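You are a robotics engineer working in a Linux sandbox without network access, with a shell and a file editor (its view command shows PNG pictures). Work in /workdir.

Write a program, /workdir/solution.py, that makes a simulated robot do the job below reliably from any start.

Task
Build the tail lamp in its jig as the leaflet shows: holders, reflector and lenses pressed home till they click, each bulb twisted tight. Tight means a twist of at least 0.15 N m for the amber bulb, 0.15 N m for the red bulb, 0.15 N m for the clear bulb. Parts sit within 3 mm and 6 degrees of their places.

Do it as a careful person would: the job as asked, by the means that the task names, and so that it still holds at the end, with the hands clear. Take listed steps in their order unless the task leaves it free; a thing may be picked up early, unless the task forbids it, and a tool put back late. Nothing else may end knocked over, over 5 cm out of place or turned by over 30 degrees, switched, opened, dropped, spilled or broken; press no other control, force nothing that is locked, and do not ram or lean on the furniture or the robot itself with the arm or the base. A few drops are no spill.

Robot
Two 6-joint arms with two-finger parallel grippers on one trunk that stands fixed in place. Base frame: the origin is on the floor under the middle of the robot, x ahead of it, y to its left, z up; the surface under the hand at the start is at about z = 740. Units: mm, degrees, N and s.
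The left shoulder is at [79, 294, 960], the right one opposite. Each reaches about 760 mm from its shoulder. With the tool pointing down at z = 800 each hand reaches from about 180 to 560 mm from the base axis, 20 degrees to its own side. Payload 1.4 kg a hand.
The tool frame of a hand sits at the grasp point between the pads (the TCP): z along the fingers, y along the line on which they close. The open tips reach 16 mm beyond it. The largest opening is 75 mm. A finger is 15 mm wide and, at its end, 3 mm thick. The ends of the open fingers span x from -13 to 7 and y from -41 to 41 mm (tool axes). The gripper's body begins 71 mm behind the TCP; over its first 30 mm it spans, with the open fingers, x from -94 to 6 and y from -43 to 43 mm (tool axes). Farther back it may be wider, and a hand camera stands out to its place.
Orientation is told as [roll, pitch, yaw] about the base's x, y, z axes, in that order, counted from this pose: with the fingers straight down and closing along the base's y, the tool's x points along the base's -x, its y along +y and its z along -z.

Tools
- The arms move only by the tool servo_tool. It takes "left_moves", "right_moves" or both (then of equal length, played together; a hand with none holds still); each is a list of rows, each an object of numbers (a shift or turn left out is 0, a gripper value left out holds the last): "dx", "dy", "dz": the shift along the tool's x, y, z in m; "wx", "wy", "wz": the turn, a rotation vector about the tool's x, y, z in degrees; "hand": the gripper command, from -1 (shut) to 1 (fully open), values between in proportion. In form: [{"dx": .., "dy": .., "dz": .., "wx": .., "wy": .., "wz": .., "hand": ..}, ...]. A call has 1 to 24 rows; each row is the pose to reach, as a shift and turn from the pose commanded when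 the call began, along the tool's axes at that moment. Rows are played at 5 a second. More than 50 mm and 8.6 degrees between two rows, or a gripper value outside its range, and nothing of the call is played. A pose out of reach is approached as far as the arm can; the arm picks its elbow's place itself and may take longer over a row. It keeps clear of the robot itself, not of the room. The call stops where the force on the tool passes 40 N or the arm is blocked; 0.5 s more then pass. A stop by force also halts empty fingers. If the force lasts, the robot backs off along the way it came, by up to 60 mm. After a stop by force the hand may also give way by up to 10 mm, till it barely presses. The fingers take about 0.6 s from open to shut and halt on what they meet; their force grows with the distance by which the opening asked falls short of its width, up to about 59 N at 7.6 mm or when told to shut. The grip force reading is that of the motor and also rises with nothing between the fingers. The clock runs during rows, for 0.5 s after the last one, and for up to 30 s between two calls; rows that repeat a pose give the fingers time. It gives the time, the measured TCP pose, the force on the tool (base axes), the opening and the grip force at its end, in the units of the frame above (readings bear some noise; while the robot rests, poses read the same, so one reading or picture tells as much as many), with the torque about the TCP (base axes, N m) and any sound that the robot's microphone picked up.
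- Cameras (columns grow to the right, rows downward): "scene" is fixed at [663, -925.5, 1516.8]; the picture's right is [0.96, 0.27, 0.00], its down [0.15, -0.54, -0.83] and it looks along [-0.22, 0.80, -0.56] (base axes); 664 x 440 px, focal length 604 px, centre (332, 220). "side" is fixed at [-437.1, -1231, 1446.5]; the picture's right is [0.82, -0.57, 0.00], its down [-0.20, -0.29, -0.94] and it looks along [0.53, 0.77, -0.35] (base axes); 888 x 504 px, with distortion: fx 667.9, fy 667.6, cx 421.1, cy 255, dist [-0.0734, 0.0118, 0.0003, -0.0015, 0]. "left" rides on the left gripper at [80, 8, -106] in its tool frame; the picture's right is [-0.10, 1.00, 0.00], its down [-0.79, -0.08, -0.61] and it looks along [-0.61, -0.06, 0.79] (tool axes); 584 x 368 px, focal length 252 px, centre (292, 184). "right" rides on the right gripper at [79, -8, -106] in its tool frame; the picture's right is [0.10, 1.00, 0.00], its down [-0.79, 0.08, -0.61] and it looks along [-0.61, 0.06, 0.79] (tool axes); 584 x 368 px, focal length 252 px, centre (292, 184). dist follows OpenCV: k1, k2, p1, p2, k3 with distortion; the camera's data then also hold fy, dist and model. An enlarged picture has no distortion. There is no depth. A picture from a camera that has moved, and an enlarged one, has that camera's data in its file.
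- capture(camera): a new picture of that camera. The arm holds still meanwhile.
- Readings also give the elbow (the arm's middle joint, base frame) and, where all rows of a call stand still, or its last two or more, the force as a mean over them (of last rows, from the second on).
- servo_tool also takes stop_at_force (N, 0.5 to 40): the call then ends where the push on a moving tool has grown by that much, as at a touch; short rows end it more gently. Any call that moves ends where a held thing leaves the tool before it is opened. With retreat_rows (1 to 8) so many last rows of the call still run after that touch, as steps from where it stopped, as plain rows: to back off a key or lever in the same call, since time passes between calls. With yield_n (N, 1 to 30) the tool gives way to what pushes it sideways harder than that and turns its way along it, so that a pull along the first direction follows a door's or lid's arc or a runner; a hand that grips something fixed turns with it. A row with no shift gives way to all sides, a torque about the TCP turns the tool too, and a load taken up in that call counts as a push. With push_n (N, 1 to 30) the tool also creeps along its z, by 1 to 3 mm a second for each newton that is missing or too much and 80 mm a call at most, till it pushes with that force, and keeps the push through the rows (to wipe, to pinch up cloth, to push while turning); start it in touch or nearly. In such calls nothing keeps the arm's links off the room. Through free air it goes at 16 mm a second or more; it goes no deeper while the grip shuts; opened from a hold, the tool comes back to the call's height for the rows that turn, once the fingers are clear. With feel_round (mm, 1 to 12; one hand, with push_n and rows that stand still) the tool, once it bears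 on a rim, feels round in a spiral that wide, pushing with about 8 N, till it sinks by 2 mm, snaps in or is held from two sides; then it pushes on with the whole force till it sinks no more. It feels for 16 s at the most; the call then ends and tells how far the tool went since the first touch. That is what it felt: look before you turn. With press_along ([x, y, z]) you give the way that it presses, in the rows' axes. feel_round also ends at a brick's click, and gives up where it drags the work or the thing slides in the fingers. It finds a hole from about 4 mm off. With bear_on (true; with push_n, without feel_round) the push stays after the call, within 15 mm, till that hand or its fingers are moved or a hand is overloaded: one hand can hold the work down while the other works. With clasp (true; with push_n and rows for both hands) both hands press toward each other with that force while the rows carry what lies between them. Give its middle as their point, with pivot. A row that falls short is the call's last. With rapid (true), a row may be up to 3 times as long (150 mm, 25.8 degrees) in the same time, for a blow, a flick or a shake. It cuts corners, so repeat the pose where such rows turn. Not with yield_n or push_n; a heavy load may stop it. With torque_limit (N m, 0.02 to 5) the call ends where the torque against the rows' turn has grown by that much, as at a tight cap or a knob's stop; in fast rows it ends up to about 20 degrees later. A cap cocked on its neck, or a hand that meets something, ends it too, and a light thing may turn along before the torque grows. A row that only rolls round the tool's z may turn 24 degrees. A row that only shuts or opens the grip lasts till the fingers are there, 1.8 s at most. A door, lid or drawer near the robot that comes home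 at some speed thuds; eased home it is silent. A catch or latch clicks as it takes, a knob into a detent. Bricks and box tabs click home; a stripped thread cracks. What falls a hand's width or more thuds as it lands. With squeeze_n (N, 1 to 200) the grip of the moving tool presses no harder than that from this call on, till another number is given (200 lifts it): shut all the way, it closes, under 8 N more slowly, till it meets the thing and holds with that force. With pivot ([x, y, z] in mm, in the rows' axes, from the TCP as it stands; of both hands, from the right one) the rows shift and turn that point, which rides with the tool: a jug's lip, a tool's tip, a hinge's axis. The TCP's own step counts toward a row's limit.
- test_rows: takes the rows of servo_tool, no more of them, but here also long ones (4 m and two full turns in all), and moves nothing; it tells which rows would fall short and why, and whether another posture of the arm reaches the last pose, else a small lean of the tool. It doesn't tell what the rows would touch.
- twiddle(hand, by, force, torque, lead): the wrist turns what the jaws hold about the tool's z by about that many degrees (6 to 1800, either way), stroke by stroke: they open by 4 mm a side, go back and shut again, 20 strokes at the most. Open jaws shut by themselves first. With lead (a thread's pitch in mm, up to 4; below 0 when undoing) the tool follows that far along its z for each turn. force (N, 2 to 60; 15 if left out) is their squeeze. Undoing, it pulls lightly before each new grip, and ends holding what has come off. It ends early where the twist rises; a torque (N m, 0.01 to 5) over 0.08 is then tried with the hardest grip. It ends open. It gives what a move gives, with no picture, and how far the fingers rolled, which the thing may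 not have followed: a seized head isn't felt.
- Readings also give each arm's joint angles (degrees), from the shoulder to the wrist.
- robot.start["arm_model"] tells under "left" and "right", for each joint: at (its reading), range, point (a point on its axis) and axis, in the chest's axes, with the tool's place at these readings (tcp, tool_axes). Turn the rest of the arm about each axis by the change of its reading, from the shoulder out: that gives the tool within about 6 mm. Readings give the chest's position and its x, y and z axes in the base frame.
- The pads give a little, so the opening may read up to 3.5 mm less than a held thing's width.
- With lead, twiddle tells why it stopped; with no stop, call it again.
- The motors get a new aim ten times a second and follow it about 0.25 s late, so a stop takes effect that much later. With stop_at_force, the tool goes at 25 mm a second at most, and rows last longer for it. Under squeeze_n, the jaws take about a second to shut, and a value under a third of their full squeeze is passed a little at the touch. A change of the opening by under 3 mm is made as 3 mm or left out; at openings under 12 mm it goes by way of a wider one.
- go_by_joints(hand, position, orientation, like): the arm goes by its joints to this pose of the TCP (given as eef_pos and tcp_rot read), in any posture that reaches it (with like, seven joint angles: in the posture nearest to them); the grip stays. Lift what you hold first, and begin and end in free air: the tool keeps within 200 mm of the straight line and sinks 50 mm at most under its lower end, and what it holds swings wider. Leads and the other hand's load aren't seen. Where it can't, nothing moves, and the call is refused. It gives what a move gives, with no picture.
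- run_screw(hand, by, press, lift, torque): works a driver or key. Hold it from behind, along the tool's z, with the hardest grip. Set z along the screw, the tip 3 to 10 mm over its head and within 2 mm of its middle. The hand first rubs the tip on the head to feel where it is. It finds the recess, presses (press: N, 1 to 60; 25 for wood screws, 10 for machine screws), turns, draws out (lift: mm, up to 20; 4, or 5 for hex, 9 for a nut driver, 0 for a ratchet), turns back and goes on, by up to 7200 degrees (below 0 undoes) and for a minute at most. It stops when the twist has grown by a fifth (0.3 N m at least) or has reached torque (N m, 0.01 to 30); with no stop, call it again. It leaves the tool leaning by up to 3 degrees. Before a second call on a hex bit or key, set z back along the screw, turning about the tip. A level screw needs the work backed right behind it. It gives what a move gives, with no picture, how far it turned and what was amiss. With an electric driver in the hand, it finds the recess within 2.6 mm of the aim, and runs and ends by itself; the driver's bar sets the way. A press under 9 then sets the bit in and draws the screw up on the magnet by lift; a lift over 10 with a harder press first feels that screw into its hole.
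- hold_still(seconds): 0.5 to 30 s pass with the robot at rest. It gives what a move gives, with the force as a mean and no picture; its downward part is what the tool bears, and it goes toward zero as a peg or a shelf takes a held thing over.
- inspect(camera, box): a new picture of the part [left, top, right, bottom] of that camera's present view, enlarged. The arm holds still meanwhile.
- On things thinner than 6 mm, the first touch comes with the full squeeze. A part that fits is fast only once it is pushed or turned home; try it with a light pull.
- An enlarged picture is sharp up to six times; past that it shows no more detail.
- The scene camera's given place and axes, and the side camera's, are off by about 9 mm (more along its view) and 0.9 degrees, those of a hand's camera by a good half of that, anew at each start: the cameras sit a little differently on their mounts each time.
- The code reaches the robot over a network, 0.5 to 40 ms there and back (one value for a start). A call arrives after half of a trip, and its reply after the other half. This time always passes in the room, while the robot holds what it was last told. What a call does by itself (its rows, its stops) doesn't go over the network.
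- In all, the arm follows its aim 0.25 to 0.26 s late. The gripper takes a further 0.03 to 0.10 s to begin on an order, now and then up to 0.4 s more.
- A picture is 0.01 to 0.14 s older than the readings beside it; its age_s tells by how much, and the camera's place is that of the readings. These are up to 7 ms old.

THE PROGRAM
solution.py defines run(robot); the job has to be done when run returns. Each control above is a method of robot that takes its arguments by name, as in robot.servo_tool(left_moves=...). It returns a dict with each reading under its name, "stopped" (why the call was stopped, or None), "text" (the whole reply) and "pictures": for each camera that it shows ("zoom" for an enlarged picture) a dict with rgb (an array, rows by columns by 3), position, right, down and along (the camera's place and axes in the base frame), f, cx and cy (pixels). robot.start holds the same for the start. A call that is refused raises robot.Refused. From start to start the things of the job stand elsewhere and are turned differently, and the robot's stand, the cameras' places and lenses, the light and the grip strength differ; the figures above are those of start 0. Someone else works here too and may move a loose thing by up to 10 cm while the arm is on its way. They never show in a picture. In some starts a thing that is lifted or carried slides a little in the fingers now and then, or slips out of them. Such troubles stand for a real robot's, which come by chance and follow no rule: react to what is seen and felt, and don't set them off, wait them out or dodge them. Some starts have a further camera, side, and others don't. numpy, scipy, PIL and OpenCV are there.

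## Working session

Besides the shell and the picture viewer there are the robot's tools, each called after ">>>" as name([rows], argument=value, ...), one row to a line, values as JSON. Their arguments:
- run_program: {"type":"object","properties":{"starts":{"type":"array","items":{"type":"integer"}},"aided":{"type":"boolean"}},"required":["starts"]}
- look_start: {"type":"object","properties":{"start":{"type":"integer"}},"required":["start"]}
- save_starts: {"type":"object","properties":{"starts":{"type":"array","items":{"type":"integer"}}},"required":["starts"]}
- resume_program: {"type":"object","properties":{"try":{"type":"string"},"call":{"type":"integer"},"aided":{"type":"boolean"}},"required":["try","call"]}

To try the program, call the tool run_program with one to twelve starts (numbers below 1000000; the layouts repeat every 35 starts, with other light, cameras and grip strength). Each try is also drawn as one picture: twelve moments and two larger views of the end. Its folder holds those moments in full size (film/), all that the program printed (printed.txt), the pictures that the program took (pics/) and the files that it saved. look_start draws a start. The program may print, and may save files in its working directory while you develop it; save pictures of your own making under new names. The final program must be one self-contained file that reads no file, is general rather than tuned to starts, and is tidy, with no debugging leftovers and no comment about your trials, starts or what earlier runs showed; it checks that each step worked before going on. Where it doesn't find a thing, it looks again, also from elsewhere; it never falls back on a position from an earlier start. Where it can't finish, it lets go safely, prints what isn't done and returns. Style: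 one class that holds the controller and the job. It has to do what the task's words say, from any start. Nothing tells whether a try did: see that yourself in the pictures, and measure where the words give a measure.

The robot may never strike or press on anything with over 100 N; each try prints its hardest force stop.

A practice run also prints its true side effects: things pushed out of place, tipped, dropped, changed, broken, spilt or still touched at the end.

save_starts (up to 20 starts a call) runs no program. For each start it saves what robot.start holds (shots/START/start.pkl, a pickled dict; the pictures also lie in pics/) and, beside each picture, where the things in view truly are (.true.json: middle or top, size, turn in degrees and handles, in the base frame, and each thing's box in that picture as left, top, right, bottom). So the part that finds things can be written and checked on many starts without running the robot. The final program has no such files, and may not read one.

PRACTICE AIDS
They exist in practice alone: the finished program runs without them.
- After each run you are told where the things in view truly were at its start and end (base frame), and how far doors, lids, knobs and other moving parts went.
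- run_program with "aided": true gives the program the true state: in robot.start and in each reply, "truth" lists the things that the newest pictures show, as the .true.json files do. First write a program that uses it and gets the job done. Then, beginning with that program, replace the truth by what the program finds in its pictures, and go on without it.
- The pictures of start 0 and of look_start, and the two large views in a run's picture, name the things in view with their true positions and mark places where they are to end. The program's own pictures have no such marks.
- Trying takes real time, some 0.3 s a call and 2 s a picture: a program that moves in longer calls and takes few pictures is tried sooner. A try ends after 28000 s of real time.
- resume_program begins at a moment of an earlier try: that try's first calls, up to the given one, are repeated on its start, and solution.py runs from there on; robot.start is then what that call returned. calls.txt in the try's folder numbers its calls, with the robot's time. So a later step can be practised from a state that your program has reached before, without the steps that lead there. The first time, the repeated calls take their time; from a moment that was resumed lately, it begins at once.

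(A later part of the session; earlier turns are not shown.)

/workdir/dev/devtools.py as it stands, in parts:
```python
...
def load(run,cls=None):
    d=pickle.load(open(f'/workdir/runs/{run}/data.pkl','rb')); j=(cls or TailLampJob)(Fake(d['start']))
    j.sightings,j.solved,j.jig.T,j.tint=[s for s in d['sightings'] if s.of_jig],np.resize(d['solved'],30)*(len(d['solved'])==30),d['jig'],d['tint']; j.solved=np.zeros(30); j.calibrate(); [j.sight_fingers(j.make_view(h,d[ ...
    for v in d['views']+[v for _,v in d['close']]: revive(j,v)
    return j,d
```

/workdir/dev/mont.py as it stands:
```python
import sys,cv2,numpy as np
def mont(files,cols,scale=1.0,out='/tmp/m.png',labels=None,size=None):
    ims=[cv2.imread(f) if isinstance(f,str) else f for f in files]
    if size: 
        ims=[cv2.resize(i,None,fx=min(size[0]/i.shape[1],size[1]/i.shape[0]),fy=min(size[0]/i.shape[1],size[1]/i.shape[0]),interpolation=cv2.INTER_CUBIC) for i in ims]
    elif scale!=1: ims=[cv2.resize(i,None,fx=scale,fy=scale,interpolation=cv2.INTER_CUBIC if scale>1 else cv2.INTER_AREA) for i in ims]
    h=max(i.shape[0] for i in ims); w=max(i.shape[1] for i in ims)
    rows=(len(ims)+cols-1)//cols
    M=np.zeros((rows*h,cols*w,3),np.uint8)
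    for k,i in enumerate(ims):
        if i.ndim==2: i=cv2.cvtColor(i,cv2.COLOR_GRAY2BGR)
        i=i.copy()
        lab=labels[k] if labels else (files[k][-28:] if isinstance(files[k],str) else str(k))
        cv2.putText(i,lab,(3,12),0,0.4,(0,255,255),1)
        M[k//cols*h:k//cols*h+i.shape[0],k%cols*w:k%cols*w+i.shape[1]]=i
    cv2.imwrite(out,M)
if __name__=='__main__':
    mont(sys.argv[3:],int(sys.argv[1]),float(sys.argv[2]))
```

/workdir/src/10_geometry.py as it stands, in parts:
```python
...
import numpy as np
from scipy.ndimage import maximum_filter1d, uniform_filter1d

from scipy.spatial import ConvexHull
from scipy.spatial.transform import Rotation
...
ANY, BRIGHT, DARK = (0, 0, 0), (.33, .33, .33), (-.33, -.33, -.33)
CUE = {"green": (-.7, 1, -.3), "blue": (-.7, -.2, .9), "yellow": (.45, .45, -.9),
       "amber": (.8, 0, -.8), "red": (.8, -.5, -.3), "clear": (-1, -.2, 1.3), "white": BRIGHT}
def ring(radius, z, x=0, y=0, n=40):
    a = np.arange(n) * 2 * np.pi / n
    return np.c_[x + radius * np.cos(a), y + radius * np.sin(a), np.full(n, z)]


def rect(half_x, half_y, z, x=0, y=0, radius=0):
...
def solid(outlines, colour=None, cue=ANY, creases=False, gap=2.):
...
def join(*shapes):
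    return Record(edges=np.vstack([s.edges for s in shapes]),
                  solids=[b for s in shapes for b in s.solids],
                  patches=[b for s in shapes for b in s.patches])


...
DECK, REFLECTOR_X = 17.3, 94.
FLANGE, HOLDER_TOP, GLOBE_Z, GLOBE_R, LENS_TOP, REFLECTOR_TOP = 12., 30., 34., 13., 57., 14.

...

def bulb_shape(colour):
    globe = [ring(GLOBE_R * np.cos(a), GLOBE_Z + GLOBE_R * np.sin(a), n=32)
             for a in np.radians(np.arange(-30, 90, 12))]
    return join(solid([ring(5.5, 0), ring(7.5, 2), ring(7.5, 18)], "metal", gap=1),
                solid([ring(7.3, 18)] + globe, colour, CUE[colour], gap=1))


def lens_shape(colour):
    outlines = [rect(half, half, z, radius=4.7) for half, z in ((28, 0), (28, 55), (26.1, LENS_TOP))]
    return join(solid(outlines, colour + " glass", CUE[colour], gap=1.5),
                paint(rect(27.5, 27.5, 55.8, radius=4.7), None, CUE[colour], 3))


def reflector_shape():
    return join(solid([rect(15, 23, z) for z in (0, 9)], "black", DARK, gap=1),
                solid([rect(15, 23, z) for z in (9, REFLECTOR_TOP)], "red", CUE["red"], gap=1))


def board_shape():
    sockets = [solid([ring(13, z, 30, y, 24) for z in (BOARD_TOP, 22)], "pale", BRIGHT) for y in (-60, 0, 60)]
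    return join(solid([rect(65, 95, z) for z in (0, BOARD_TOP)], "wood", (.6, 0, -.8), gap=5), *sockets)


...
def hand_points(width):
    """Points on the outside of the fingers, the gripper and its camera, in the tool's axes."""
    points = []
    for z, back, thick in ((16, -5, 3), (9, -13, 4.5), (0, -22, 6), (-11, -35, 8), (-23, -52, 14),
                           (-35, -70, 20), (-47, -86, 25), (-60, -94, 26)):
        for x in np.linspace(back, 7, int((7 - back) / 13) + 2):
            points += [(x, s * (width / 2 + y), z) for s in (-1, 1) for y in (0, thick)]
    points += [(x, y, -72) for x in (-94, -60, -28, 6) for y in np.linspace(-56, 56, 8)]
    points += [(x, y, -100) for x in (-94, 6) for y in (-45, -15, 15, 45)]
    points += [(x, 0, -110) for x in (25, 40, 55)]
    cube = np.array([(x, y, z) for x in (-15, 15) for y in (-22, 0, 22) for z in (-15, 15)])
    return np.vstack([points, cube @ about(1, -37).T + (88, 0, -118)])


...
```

```bash
cd /workdir; cat src/30_sight.py
```

```text
    # ------------------------------------------------------------ finding things

    def colour_map(self, view, colour):
        """How surely each pixel has a colour, from 0 to 1."""
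        if not view.colours:
            log = np.log((view.smooth + 5) / self.tint[view.hand]).astype(np.float32)
            view.colours[None] = (log[..., 0] - log[..., 1], log[..., 2] - log[..., 1], log.mean(2))
        if colour not in view.colours:
            inside = [np.minimum(value - low, high - value) / soft + .5
                      for value, (low, high), soft in zip(view.colours[None], COLOURS[colour], (.04, .04, .25))]
            view.colours[colour] = np.clip(np.minimum.reduce(inside), 0, 1)
        return view.colours[colour]

    def balance(self, view):
        """Takes the bench top's colour from a picture that shows mostly the bench."""
        seen = view.smooth[~view.mask] + 5
        seen = seen[seen.sum(1) > np.percentile(seen.sum(1), 35)]
        self.tint[view.hand] = np.median(seen, axis=0)
        view.colours.clear()

    def known(self, *but):
        return [t for t in self.things.values()
                if t.T is not None and all(t is not other for other in but + tuple(self.held.values()))]

    def support(self, thing, spot):
        """The height of what a thing at this spot stands on."""
        height = BENCH_Z
        if thing.kind not in ("jig", "board", "leaflet"):
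            for other in self.known(thing):
                if other.kind in ("jig", "board", "housing"):
                    base = other.shape.solids[0].corners
                    if (np.abs(apply(inv(other.T), np.r_[spot[:2], other.T[2, 3]])[:2]) < base.max(0)[:2]).all():
                        height = max(height, apply(other.T, base)[:, 2].max())
        return height

    def blind(self, view, thing):
        """The pixels that tell nothing about a thing: the hand, other things and all but the bench."""
        out = view.mask.copy()
        if thing is not self.jig:
            out |= ~covered(view, self.jig.T, [(x, y, z) for x in np.linspace(*BENCH_X, 25)
                                               for y in np.linspace(*BENCH_Y, 25) for z in (-JIG_TOP, 30)])
        for other in self.known(thing):
            if other.kind == "leaflet":
                out |= grown(covered(view, other.T, other.shape.edges[:, :3]), int(view.f / 40))
            elif apply(inv(view.T) @ other.T, other.corners)[:, 2].min() > 20:
                for colour, area in painted(view, other, other.T).items():
                    if colour not in ("brown", "wood", "black") or alike(colour, thing.colour):
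                        out |= grown(area, int(1.5 + view.f / 250))
        return out

    def blobs(self, view, thing, blind):
        """Patches of a thing's colour as (promise, pixel), the likeliest first."""
        found = ((self.colour_map(view, thing.colour) > .5) & ~blind).astype(np.uint8)
        found = cv2.morphologyEx(found, cv2.MORPH_OPEN, np.ones((3, 3), np.uint8))
        found = cv2.morphologyEx(found, cv2.MORPH_CLOSE, np.ones((5, 5), np.uint8))
        _, _, stats, centres = cv2.connectedComponentsWithStats(found)
        out = []
        for k in np.argsort(-stats[1:, cv2.CC_STAT_AREA])[:10] + 1:
            spot = on_plane(view, centres[k], BENCH_Z + thing.rests[0][2, 3] + thing.middle[2])
            outline = pixels(view, shift(*spot[:2], BENCH_Z) @ thing.rests[0], thing.corners)
            ratio = stats[k, cv2.CC_STAT_AREA] / max(cv2.contourArea(cv2.convexHull(outline.astype(np.float32))), 1)
            distance = norm(spot - view.T[:3, 3])
            if ratio > .1 and distance < 900:
                out.append((min(ratio / .7, 1, 1.5 / ratio) / (distance + 300), centres[k]))
        return sorted(out, key=lambda blob: -blob[0])

    def match(self, view, thing, pixel, blind, again=2):
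        """The few resting poses near a pixel that cover a thing's colours best."""
        height = apply(thing.rests[0], thing.middle)[2]
        floor = self.support(thing, on_plane(view, pixel, BENCH_Z + 5 + height))
        spot = on_plane(view, pixel, floor + height)
        scale = 24 * apply(inv(view.T), spot)[2] / (thing.radius * view.f)
        warp = np.c_[scale * np.eye(2), 56 - scale * np.asarray(pixel)]
        small = Record(T=view.T, f=view.f * scale, centre=(view.centre - pixel) * scale + 38, size=np.array([76, 76]))
        evidence, tried = {}, []
        for colour in {p.colour for p in thing.shape.patches} & set(COLOURS):
            vote = ((2 * self.colour_map(view, colour) - .9) * ~blind).astype(np.float32)
            evidence[colour] = cv2.warpAffine(cv2.GaussianBlur(vote, (0, 0), max(.4 / scale, .3)), warp, (112, 112))
        for r, rest in enumerate(thing.rests):
            upright = abs(rest[2, 2]) > .9
            span = 360 if not upright else 360 / thing.symmetry if thing.symmetry else 1
            for yaw in np.arange(0, span, 15 if thing.radius < 60 else 6):
                T = shift(*spot[:2], floor) @ turn(2, yaw) @ rest
                score = sum(cv2.matchTemplate(evidence[colour], area.astype(np.float32), cv2.TM_CCORR)
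                            for colour, area in painted(small, thing, T).items() if colour in evidence)
                _, best, _, corner = cv2.minMaxLoc(score)
                moved = on_plane(view, pixel + (np.array(corner) - 18) / scale, spot[2])
                tried.append((best, r, shift(*(moved - spot)) @ T))
        tried.sort(key=lambda entry: -entry[0])
        chosen = [tried[0][1:]]
        for score, r, T in tried:
            same = [other for k, other in chosen if k == r]
            if score > .75 * tried[0][0] and len(same) < 3 and all(self.apart(thing, T, U)[1] > 40 for U in same):
                chosen.append((r, T))
        better = pixels(view, chosen[0][1], thing.middle)
        if again and norm(better - pixel) * scale > (2 if thing.radius > 60 else 8):
            return self.match(view, thing, better, blind, again - 1)
        return [T for _, T in chosen]

    @staticmethod
    def apart(thing, A, B):
        """The distance and the angle between two poses of a thing, but for turns that don't show."""
        distance = norm(apply(A, thing.middle) - apply(B, thing.middle))
        if not thing.symmetry:
            return distance, angle_between(A[:3, 2], B[:3, 2])
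        return distance, min(norm(between(A @ turn(2, 360 * k / thing.symmetry), B)[3:])
                             for k in range(thing.symmetry))

    @staticmethod
    def spread(thing, T, across, up, tilt, yaw):
        """The covariance of a thing's pose from deviations of its middle in the base's axes."""
        J = carried(pose(thing.middle, T[:3, :3].T))
        return J @ np.diag(np.square([across, across, up, tilt, tilt, yaw])) @ J.T

    def agreement(self, view, thing, T, blind):
        """How well the colours agree with a thing at T, from 0 to 1, and how much of it shows."""
        X = apply(inv(view.T) @ T, thing.corners)
        outline = project(view, X).astype(np.float32)
        size = max(cv2.contourArea(cv2.convexHull(outline)), 1)
        rim = int(np.sqrt(size) / 7) + 2
        low, high = np.clip([outline.min(0) - rim, outline.max(0) + rim + 1], 0, view.size).astype(int)
        if X[:, 2].min() < 20 or (high - low).min() < 4:
            return 0., 0.
        window = np.s_[low[1]:high[1], low[0]:high[0]]
        areas = painted(Record(T=view.T, f=view.f, centre=view.centre - low, size=high - low), thing, T)
        whole, open_ = np.logical_or.reduce(list(areas.values())), ~blind[window]
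        right = sum((self.colour_map(view, colour)[window] if colour in COLOURS else area)[area & open_].sum()
                    for colour, area in areas.items())
        spilt = self.colour_map(view, thing.colour)[window][grown(whole, rim) & ~grown(whole, 1) & open_].sum()
        shown = (whole & open_).sum()
        return right / (shown + spilt + 1), min(shown / size, 1.)

    def settle(self, view, thing, T, slack=1.):
        """Fits a thing that rests at about T."""
        depth = max(apply(inv(view.T) @ T, thing.middle)[2], 50)
        T = shift(z=self.support(thing, apply(T, thing.middle)) - apply(T, thing.corners)[:, 2].min()) @ T
        return fit_edges(view, thing.shape, T, self.spread(thing, T, 15, slack, slack, 15),
                         max(thing.radius / 14, 3.5) * view.f / depth, view.mask)

    def find(self, thing, views, near=None, slack=1., tries=5):
        """The fit of a thing that agrees best with these views, if need be within 120 mm of a point."""
        blinds, fits = [self.blind(view, thing) for view in views], []
        blobs = [(promise, k, pixel) for k, view in enumerate(views)
                 for promise, pixel in self.blobs(view, thing, blinds[k])
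                 if near is None or norm(on_plane(view, pixel, near[2]) - near) < 120 + thing.radius]
        for _, k, pixel in sorted(blobs, key=lambda blob: -blob[0])[:tries]:
            for T in self.match(views[k], thing, pixel, blinds[k]):
                fit = self.settle(views[k], thing, T, slack)
                if fit:
                    colour, shown = np.array([self.agreement(v, thing, fit.T, b) for v, b in zip(views, blinds)]).T
                    fit.colour, fit.view = colour @ shown / max(shown.sum(), .7), views[k]
                    fit.quality = fit.colour * fit.found
                    fits.append(fit)
        return max(fits, key=lambda fit: fit.quality * np.sqrt(fit.hits.sum()), default=None)

    def find_leaflet(self, views):
        """Finds the leaflet's lower edge, beyond the jig, in a plan of the bench made from the views."""
        leaflet, edge = self.things["leaflet"], np.inf
        slope = leaflet.corners[:, 2].max() / leaflet.corners[:, 1].max()
        x, y = np.meshgrid(np.arange(-480, 481, 4.), np.arange(20, 441, 4.))
        strip = np.full((17, 121), -1, np.float32)
        strip[9:, 8:-8] = 1
        frames = [self.jig.T @ shift(z=-JIG_TOP) @ turn(2, yaw) for yaw in range(-24, 25, 2)]
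        for _ in range(2):
            tried = []
            for frame in frames:
                votes = np.zeros(x.shape, np.float32)
                for view in views:
                    X = apply(inv(view.T) @ frame, np.stack([x, y, slope * np.clip(y - edge, 0, 40)], -1))
                    vote = ((2 * self.colour_map(view, "white") - 1) * ~view.mask).astype(np.float32)
                    votes += cv2.remap(vote, project(view, X).astype(np.float32), None, cv2.INTER_LINEAR) * (X[..., 2] > 50)
                _, score, _, (i, j) = cv2.minMaxLoc(cv2.matchTemplate(np.clip(votes, -1, 1), strip, cv2.TM_CCORR))
                tried.append((score, x[0, i + 60], y[j + 9, 0] - 2, frame))
            score, middle, edge, frame = max(tried, key=lambda entry: entry[0])
            frames = [frame]
        if score > .35 * strip.size:
            leaflet.T = frame @ shift(middle, edge)

    # ------------------------------------------------------------ calibration

    def sight_fingers(self, view):
        """Notes where the camera sees its own fingers."""
        hand = view.hand
        tool, J = view.T @ inv(camera_mount(hand)), carried(camera_mount(hand))
        cov, nothing = J @ np.diag(np.square(MOUNT_SPREAD)) @ J.T, np.zeros_like(view.mask)
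        starts = [view.T @ shift(x, y, z) @ inv(camera_mount(hand))
                  for x in (-5, 5) for y in (-5, 5) for z in (-10, 0, 10)]
        fits = [fit_edges(view, finger_shape(view.width), tool, cov, view.f / 22, nothing, T) for T in starts]
        fit = max(filter(None, fits), key=lambda fit: fit.found, default=None)
        if fit and fit.found > .5:
            self.note(view, fit, (.6, .6, .6, .5, .5, .5), False)

    def note(self, view, fit, noise, of_jig):
        """Keeps a sighting of the jig or the fingers for the calibration."""
        cov = inv(fit.information + 1e-6 * np.eye(6)) + np.diag(np.square(noise))
        self.sightings.append(Record(hand=view.hand, joints=view.joints, seen=inv(view.T) @ fit.T, of_jig=of_jig,
                                     weight=np.linalg.cholesky(inv(cov)).T))
        self.calibrate()
        self.place_view(view)

    def calibrate(self):
        """Solves for both arms' joint offsets and shifts, their cameras' seats and the jig's place."""
        def arm(hand, x):
            """Fifteen unknowns make an arm; it is nearly true at a usual pose before its shoulder."""
            shoulder = self.shoulder[hand]
            usual = pose(shoulder + (280, 0, -100), DOWN)
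            bent = arm_links(hand, shoulder, arm_joints(hand, shoulder, usual) + x[..., :6])[0]
            return x[..., :6], x[..., 12:] + (usual - bent)[..., :3, 3], camera_mount(hand) @ step(x[..., 6:12])

        def jig_at(x):
            return shift(z=BENCH_Z + JIG_TOP) @ step(x[..., [0, 1, 0, 0, 0, 2]] * (1, 1, 0, 0, 0, 1))

        def misses(X):
            out = [X[:, :30] / np.tile(np.r_[JOINT_SPREAD, MOUNT_SPREAD, 3, 3, 3], 2), (X[:, 30:] - x[30:]) / 200]
            for k, hand in enumerate(SIDE):
                joints, offset, mount = arm(hand, X[:, 15 * k:15 * k + 15])
                for s in (s for s in self.sightings if s.hand == hand):
                    tool = arm_links(hand, self.shoulder[hand] + offset, s.joints + joints)[0]
                    miss = between(mount @ s.seen, inv(tool) @ jig_at(X[:, 30:]) if s.of_jig else np.eye(4)) @ s.weight.T
                    out.append(miss / (1 + miss[0] @ miss[0] / 40) ** .5)
            return np.hstack(out)

        jig = np.eye(4) if self.jig.T is None else self.jig.T
        x = np.r_[self.solved, jig[:2, 3], np.degrees(np.arctan2(jig[1, 0], jig[0, 0]))]
        for _ in range(20):
            m = misses(x + np.vstack([np.zeros(33), 1e-4 * np.eye(33)]))
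            change = np.linalg.lstsq((m[1:] - m[0]).T / 1e-4, -m[0], rcond=None)[0]
            x = x + change
            if np.abs(change).max() < .02:
                break
        self.solved = x[:30]
        for k, hand in enumerate(SIDE):
            self.joint_offset[hand], self.arm_offset[hand], self.mount[hand] = arm(hand, x[15 * k:15 * k + 15])
        if self.jig.T is not None:
            self.jig.T = jig_at(x[30:])
```

```bash
cd /workdir; cat src/40_room.py src/50_survey.py; cat dev/build.py dev/devtools.py; cat solution.py
```

```text
    # ------------------------------------------------------------ keeping clear

    def relief(self, *but):
        """A height map of the bench and all that stands on it."""
        heights = np.full(MAP_CELLS, BENCH_Z, np.float32)
        for thing in self.known(*but):
            for body in thing.shape.solids:
                corners = apply(thing.T, body.corners)
                cells = (corners[:, :2] - MAP_CORNER) / CELL
                area = np.zeros(MAP_CELLS, np.uint8)
                fill(area, cells[:, ::-1] - .5)
                i, j = np.nonzero(area)
                top = corners[:, 2].max()
                if thing.kind == "leaflet":
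                    depth = apply(inv(thing.T), np.c_[(np.c_[i, j] + .5) * CELL + MAP_CORNER, i * 0 + BENCH_Z])[:, 1]
                    top = BENCH_Z + (top - BENCH_Z) * ramp(depth, -8, body.corners[:, 1].max() - 8)
                heights[i, j] = np.maximum(heights[i, j], top)
        heights[:int((PLANK_X - MAP_CORNER[0]) / CELL)] = PLANK_TOP
        if self.jig.T is not None:
            heights[:, int((self.jig.T[1, 3] - BENCH_X[0] - MAP_CORNER[1]) / CELL):] = 2000
        return {by: cv2.dilate(heights, cv2.getStructuringElement(cv2.MORPH_ELLIPSE, (by + 1, by + 1)))
                for by in (2, 4, 8, 16)}

    @staticmethod
    def above(heights, points):
        """The least height of each set of points over a height map."""
        cell = np.clip((points[..., :2] - MAP_CORNER) / CELL, 0, np.array(MAP_CELLS) - 1).astype(int)
        return (points[..., 2] - heights[cell[..., 0], cell[..., 1]]).min(-1)

    def body_room(self, hand, T, width, relief):
        """How far the gripper's body and the wrist stay above the things and off the other arm."""
        points = hand_points(width)
        _, _, end, wrist = self.links(hand, self.joints_for(hand, T))
        centre = T[..., :3, 3] - T[..., :3, :3] @ WRIST_TO_TCP
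        balls = np.stack([end, centre, centre - 50 * wrist[..., 0], centre + 55 * wrist[..., 0]], -2)
        balls = (balls[..., None, :] + 42 * np.vstack([np.eye(3), -np.eye(3)])).reshape(T.shape[:-2] + (-1, 3))
        P = np.concatenate([apply(T, points[points[:, 2] < -30]), balls], -2)
        parked = np.maximum(np.maximum(SIDE[hand] * P[..., 1] + 230, P[..., 0] - 400), 940 - P[..., 2]).min(-1)
        return np.minimum(self.above(relief[16], P), parked)

    def path_room(self, hand, T, relief):
        """How far the hand and what it holds stay above the things at the tool poses T."""
        room = np.minimum(self.body_room(hand, T, self.width(hand), relief) - 8,
                          self.above(relief[8], apply(T, hand_points(self.width(hand)))))
        thing = self.held[hand]
        if thing:
            room = np.minimum(room, self.above(relief[8], apply(T @ thing.grip, thing.shape.edges[::7, :3])))
        return np.minimum(room, 10 * self.margin(hand, T) + 30)

    def travel(self, hand, goal, opening=None, rest=1):
        """Brings the tool to a pose by the lowest way that is clear."""
        other = "right" if hand == "left" else "left"
        if norm(self.aim(other)[:3, 3] - self.parking(other)[:3, 3]) > 60 and norm(goal[:3, 3] - self.parking(hand)[:3, 3]) > 1:
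            self.travel(other, self.parking(other), rest=0)
        start, relief, ways = self.aim(hand), self.relief(), []
        for pull in (0, 60, 130):
            for level in (0, 30, 55, 80, 120, 170, 230):
                ends = []
                for T in (start, goal):
                    inward = unit(np.r_[self.shoulder[hand][:2] - T[:2, 3], 0])
                    ends.append(shift(*pull * inward[:2], max(BENCH_Z + level - T[2, 3], pull / 3)) @ T)
                path = np.concatenate([ends[:1], self.joint_path(hand, *ends), [goal]])
                fine = [A @ step(between(A, B) * k / 3) for A, B in zip(path[:-2], path[1:-1]) for k in (0, 1, 2)]
                room = self.path_room(hand, np.array(fine + [path[-2]]), relief).min()
                ways.append((min(room, 14), -len(ways), path))
                if room >= 14:
                    break
            if room >= 14:
                break
        path = max(ways, key=lambda way: way[:2])[2]
        path = [B for A, B in zip([start, *path], path) if norm(between(A, B)) > .05]
        return self.play(hand, path, opening, rest if path else max(rest, 1))

    def parking(self, hand):
        return pose(self.shoulder[hand] + (175, 30 * SIDE[hand], 35), DOWN)

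    def look(self, hand, point, distance, points=None, yaw=None, pitch=0, roll=0, opening=None):
        """Looks at a point from as near the wished side as can be reached."""
        radial = np.degrees(np.arctan2(*(point - self.shoulder[hand])[1::-1]))
        yaw = radial if yaw is None else yaw
        options = [(abs(dy) / 30 + abs(dp) / 15 + dd / 40 + abs(roll - r) / 15,
                    self.viewpoint(hand, point, distance + dd, yaw + dy, pitch + dp, r))
                   for dy in range(-90, 91, 15) for dp in (-30, -15, 0, 15, 30) for dd in (0, 35, 80, 140)
                   for r in {roll, 0}]
        T = np.array([T for _, T in options])
        cost = np.array([c for c, _ in options]) + np.maximum(22 - self.path_room(hand, T, self.relief()), 0)
        self.travel(hand, T[(cost + 2 * np.maximum(4 - self.margin(hand, T), 0)).argmin()], opening, 2)
        return self.picture(hand, points)

    # ------------------------------------------------------------ the survey

    def sight_jig(self, views):
        """Fits the jig in the best of these views and takes that into the calibration."""
        view, T, reach = views[0], self.jig.T, 8
        if sum(s.of_jig and s.hand == view.hand for s in self.sightings) < 4:
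            fit = self.find(self.jig, views, slack=6, tries=3)
            if not fit or fit.quality < .3:
                return False
            view, T, reach = fit.view, fit.T, 5
        fit = fit_edges(view, self.jig.shape, T, self.spread(self.jig, T, 10, 10, 4, 4), reach, view.mask)
        if not fit or fit.found < .55 or fit.count < 100:
            return False
        if self.jig.T is None:
            self.jig.T = fit.T
        self.note(view, fit, (.4, .4, .4, .15, .15, .15), True)
        return True

    def get_bearings(self, hand):
        """Calibrates an arm and gives its views of its side of the bench."""
        s, views = SIDE[hand], []
        for x, y, yaw in ((270, 330, 0), (440, 330, 0), (440, 80, -15), (290, 20, -15)):
            self.travel(hand, pose((x, s * y, 960), about(2, s * yaw) @ DOWN), 0, 2)
            views.append(self.picture(hand))
        self.balance(views[2])
        self.sight_jig(views)
        for distance, yaw, pitch, roll in ((330, 0, 15, 0), (290, 45, 10, 0), (250, 10, -15, 20),
                                           (240, -10, 20, -20), (290, -50, 0, 0), (210, -10, 0, 0)):
            view = self.look(hand, self.jig.T[:3, 3], distance, None, s * yaw, pitch, s * roll)
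            self.sight_jig([view])
            views.append(view)
        return views
import glob
src=''.join(open(f).read() for f in sorted(glob.glob('/workdir/src/*.py')))
open('/workdir/dev/job.py','w').write(src)
import sys,pickle,time,cv2,numpy as np
sys.path.insert(0,'/workdir/dev')
from job import *
from mont import mont
from scipy.optimize import least_squares
np.set_printoptions(precision=1,suppress=True,linewidth=170)
def overlay(view,items,scale=1,mask=False):
    im=cv2.resize(view.rgb[...,::-1],None,fx=scale,fy=scale,interpolation=cv2.INTER_CUBIC)
    if mask:
        c,_=cv2.findContours(cv2.resize(view.mask.astype(np.uint8),im.shape[1::-1],interpolation=cv2.INTER_NEAREST),cv2.RETR_LIST,cv2.CHAIN_APPROX_NONE); cv2.drawContours(im,c,-1,(255,128,0),1)
    for shape,T in items:
        X,u,n,c=visible_edges(view,shape,inv(view.T)@T,np.zeros_like(view.mask))
        for p in ((u+.5)*scale-.5).round().astype(int):
            if 0<=p[1]<im.shape[0] and 0<=p[0]<im.shape[1]: im[p[1],p[0]]=(255,0,255)
    return im
class Fake:
    def __init__(s,start): s.start=start
def start_of(n): return pickle.load(open(f'/workdir/shots/{n}/start.pkl','rb'))
import json,glob
def shot(f):
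    p=json.load(open(f[:-3]+'json')); p['rgb']=cv2.imread(f)[...,::-1].copy(); return p
NAMES={'housing':'tail lamp housing','reflector':'red reflector','leaflet':'tail lamp leaflet','board':'bulb board',**{c+' holder':c+' bulb holder' for c in HOLDER_COLOURS}}
def revive(j,v):
    v.smooth=cv2.GaussianBlur(v.rgb.astype(np.float32),(0,0),.6+v.f/2000); v.colours={}; j.place_view(v); return v
def load(run,cls=None):
    d=pickle.load(open(f'/workdir/runs/{run}/data.pkl','rb')); j=(cls or TailLampJob)(Fake(d['start']))
    j.sightings,j.solved,j.jig.T,j.tint=[s for s in d['sightings'] if s.of_jig],np.resize(d['solved'],30)*(len(d['solved'])==30),d['jig'],d['tint']; j.solved=np.zeros(30); j.calibrate(); [j.sight_fingers(j.make_view(h,d['start']['pictures'][h],75.)) for h in SIDE]
    for v in d['views']+[v for _,v in d['close']]: revive(j,v)
    return j,d
import sys
sys.path.insert(0,'/workdir/dev')
from devtools import *
def run(robot):
    j=TailLampJob(robot); t0=time.time()
    for h in SIDE: j.sight_fingers(j.make_view(h,robot.start['pictures'][h],j.width(h)))
    truth={}; call=j.call
    def spy(name,**kw):
        r=call(name,**kw)
        for t in r.get('truth') or []: truth[t['name']]=t
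        if r.get('stopped'): print('STOP',r['stopped'][:150])
        L=truth.get('tail lamp leaflet')
        if L: j.things['leaflet'].T=shift(*L['centre'][:2],740)@turn(2,L['yaw'])@shift(0,-94)
        return r
    j.call=spy
    views=[v for h in SIDE for v in j.get_bearings(h)]
    print(j.solved.reshape(2,15),j.jig.T[:3,3],len(j.sightings),round(time.time()-t0))
    close=[]
    for n,t in sorted(truth.items(),key=lambda e:e[1].get('centre',[0,0])[1]):
        if any(w in n for w in('holder','bulb','lens','reflector','housing')):
            c=np.array(t['centre']); h='left' if c[1]>0 else 'right'; r=np.linalg.norm(t['size'])/2+12
            close.append((n,j.look(h,c,max(185,r*1.9),c+r*np.vstack([np.eye(3),-np.eye(3)]),opening=75)))
    for v in views+[v for _,v in close]: v.colours={}; v.smooth=None
    pickle.dump(dict(views=views,close=close,truth=truth,sightings=j.sightings,solved=j.solved,jig=j.jig.T,tint=j.tint,start=robot.start),open('data.pkl','wb'))
    print(round(time.time()-t0),j.reading['clock'])
```

View /workdir/start0/pics/000_scene.png

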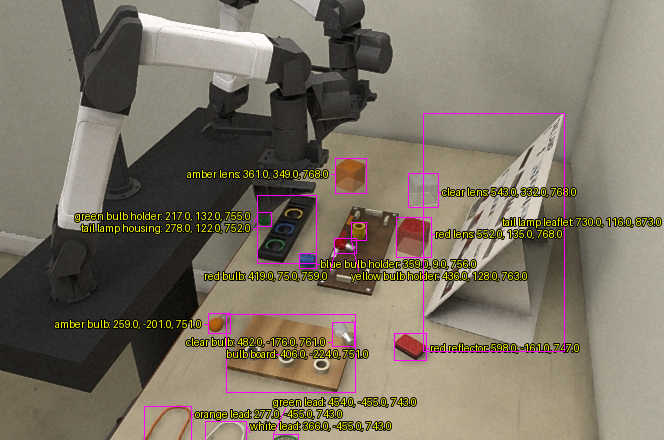

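```bash
cd /workdir; cat dev/list.py; ls runs; ls shots/0 shots/0/pics; python3 -c "
import json
print(json.dumps(json.load(open('shots/0/pics/000_scene.true.json')))[:3000])"
```

```text
import json,pickle,sys
for s in range(35):
    th={}
    for c in ['scene','left','right','side']:
        try: t=json.load(open(f'shots/{s}/pics/000_{c}.true.json'))
        except: continue
        for o in t['things']: th[o['name']]=o
    st=pickle.load(open(f'shots/{s}/start.pkl','rb'))
    print('==',s,list(st['pictures']),st['left_eef_pos'],st['right_eef_pos'],st['chest position'],st['pictures']['scene']['position'])
    print('   '+'; '.join(f"{n.replace(' bulb holder','H').replace('tail lamp ','')} {[int(v) for v in o['centre']]} y{o.get('yaw'):.0f} t{o.get('tilt')}" for n,o in th.items() if 'yaw' in o))
003_start0
004_start12
005_start0
006_start12
007_start17
007_start4
008_start17
008_start4
009_start0
009_start12
009_start13
009_start16
009_start21
009_start28
009_start29
009_start32
shots/0:
pics
start.pkl

shots/0/pics:
000_left.json
000_left.png
000_left.true.json
000_right.json
000_right.png
000_right.true.json
000_scene.json
000_scene.png
000_scene.true.json
000_side.json
000_side.png
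000_side.true.json
{"time_s": 0.0, "things": [{"name": "tail lamp housing", "centre": [278.0, 122.0, 752.0], "size": [236.0, 58.0, 24.0], "yaw": 90.0, "tilt": 0, "foot_top_z": [740.0, 764.0], "box": [257, 195, 316, 263]}, {"name": "green bulb holder", "centre": [217.0, 132.0, 755.0], "size": [32.0, 32.0, 30.0], "yaw": 96.0, "tilt": 0, "foot_top_z": [740.0, 770.0], "box": [257, 212, 271, 226]}, {"name": "blue bulb holder", "centre": [359.0, 9.0, 756.0], "size": [32.0, 32.0, 30.0], "yaw": 94.0, "tilt": 90, "foot_top_z": [734.0, 778.0], "box": [299, 253, 316, 268]}, {"name": "yellow bulb holder", "centre": [436.0, 128.0, 763.0], "size": [32.0, 32.0, 30.0], "yaw": -170.0, "tilt": 0, "foot_top_z": [748.0, 778.0], "box": [351, 222, 366, 240]}, {"name": "amber bulb", "centre": [259.0, -201.0, 751.0], "size": [26.0, 26.0, 47.0], "yaw": 123.0, "tilt": 81, "foot_top_z": [732.0, 769.0], "box": [208, 313, 230, 333]}, {"name": "red bulb", "centre": [419.0, 75.0, 759.0], "size": [26.0, 26.0, 47.0], "yaw": 36.0, "tilt": 81, "foot_top_z": [740.0, 777.0], "box": [334, 238, 356, 253]}, {"name": "clear bulb", "centre": [482.0, -176.0, 761.0], "size": [26.0, 26.0, 47.0], "yaw": -83.0, "tilt": 81, "foot_top_z": [742.0, 779.0], "box": [332, 322, 354, 346]}, {"name": "red reflector", "centre": [598.0, -161.0, 747.0], "size": [30.0, 46.0, 14.0], "yaw": -116.0, "tilt": 0, "foot_top_z": [740.0, 754.0], "box": [394, 333, 426, 360]}, {"name": "amber lens", "centre": [361.0, 349.0, 768.0], "size": [56.0, 56.0, 57.0], "yaw": -20.0, "tilt": 0, "foot_top_z": [740.0, 797.0], "box": [335, 158, 366, 193]}, {"name": "red lens", "centre": [552.0, 135.0, 768.0], "size": [56.0, 56.0, 57.0], "yaw": 80.0, "tilt": 0, "foot_top_z": [740.0, 797.0], "box": [396, 217, 431, 257]}, {"name": "clear lens", "centre": [543.0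, 332.0, 768.0], "size": [56.0, 56.0, 57.0], "yaw": -153.0, "tilt": 0, "foot_top_z": [740.0, 797.0], "box": [408, 173, 438, 207]}, {"name": "bulb board", "centre": [406.0, -224.0, 751.0], "size": [130.0, 190.0, 22.0], "yaw": -89.0, "tilt": 0, "foot_top_z": [740.0, 762.0], "box": [226, 314, 355, 392]}, {"name": "tail lamp leaflet", "centre": [730.0, 116.0, 873.0], "size": [420.0, 193.0, 265.0], "yaw": -97.0, "tilt": 0, "foot_top_z": [740.0, 1005.0], "box": [423, 113, 564, 351]}, {"name": "orange lead", "centre": [277.0, -455.0, 743.0], "corners": [[263.0, -388.0, 742.0], [256.0, -534.0, 747.0], [298.0, -534.0, 747.0], [292.0, -386.0, 742.0]], "top_z": 747.0, "box": [144, 406, 191, 440]}, {"name": "white lead", "centre": [366.0, -455.0, 743.0], "corners": [[344.0, -534.0, 747.0], [386.0, -534.0, 747.0], [387.0, -395.0, 742.0], [354.0, -391.0, 742.0]], "top_z": 747.0, "box": [205, 421, 246, 440]}, {"name": "green lead", "centre": [454.0, -455.0, 743.0], "corners": [[432.0, -534.0, 747.0], [474.0, -534.0, 747.0], [475.0, -395.0, 742.0], [442.0, -391.0, 742.0]], "top_z": 747.0, "box": [273, 434, 298, 440]}]}
```

```bash
cd /workdir; python3 - <<'E'
import re
p='src/10_geometry.py'; s=open(p).read()
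s=s.replace("from scipy.ndimage import maximum_filter1d, uniform_filter1d\n\n","")
a=s.index("def bulb_shape"); b=s.index("def lens_shape")
s=s[:a]+'''def bulb_shape(colour):
    glass = ((7, 18.4), (10.2, 26), (12.05, 30), (GLOBE_R, GLOBE_Z), (12.1, 38), (10.3, 42), (7.4, 45), (1, 46.95))
    return join(solid([ring(5.9, 0), ring(7.5, 1.6), ring(7.5, 18.4)], "metal", gap=1),
                solid([ring(r, z, n=32) for r, z in glass], colour, CUE[colour], gap=1))


'''+s[b:]
a=s.index("def reflector_shape"); b=s.index("def board_shape")
s=s[:a]+'''def reflector_shape():
    top = [rect(15 - c, 22.8 - c, z) for z, c in ((7.6, 0), (REFLECTOR_TOP - 1.5, 0), (REFLECTOR_TOP, 1.5))]
    return join(solid([rect(15, 22.8, z) for z in (0, 7.6)], "black", DARK, gap=1), solid(top, "red", CUE["red"], gap=1))


'''+s[b:]
s=s.replace("= 12., 30., 34., 13., 57., 14.","= 12., 30., 34., 12.63, 57., 13.8")
s=s.replace('''    for z, back, thick in ((16, -5, 3), (9, -13, 4.5), (0, -22, 6), (-11, -35, 8), (-23, -52, 14),
                           (-35, -70, 20), (-47, -86, 25), (-60, -94, 26)):
        for x in np.linspace(back, 7, int((7 - back) / 13) + 2):''','''    for z, back, thick in ((16, -4.5, 3), (11, -9.5, 4), (6, -14, 5), (0, -20, 6), (-11, -33, 8), (-23, -52, 14),
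                           (-35, -70, 20), (-47, -86, 25), (-60, -94, 26)):
        for x in np.linspace(back, 6.2, int((6 - back) / (8 if z > 0 else 20)) + 2):''')
open(p,'w').write(s)
E
python3 - <<'E'
import json,numpy as np
L=[];names=set()
for s in range(35):
    for c in ['scene','left','right','side']:
        try: t=json.load(open(f'/workdir/shots/{s}/pics/000_{c}.true.json'))
        except: continue
        for o in t['things']:
            names.add(o['name'])
            if 'lead' in o['name']: L+=o['corners']
L=np.array(L); print(L.min(0),L.max(0),names)
E
```

```text
[ 256. -684.  742.] [ 562. -336.  747.] {'amber bulb', 'red bulb', 'blue bulb holder', 'red lens', 'tail lamp leaflet', 'white lead', 'amber lens', 'purple lead', 'orange lead', 'yellow bulb holder', 'bulb board', 'white plug', 'red reflector', 'orange plug', 'clear bulb', 'clear lens', 'green lead', 'green bulb holder', 'tail lamp housing'}
```

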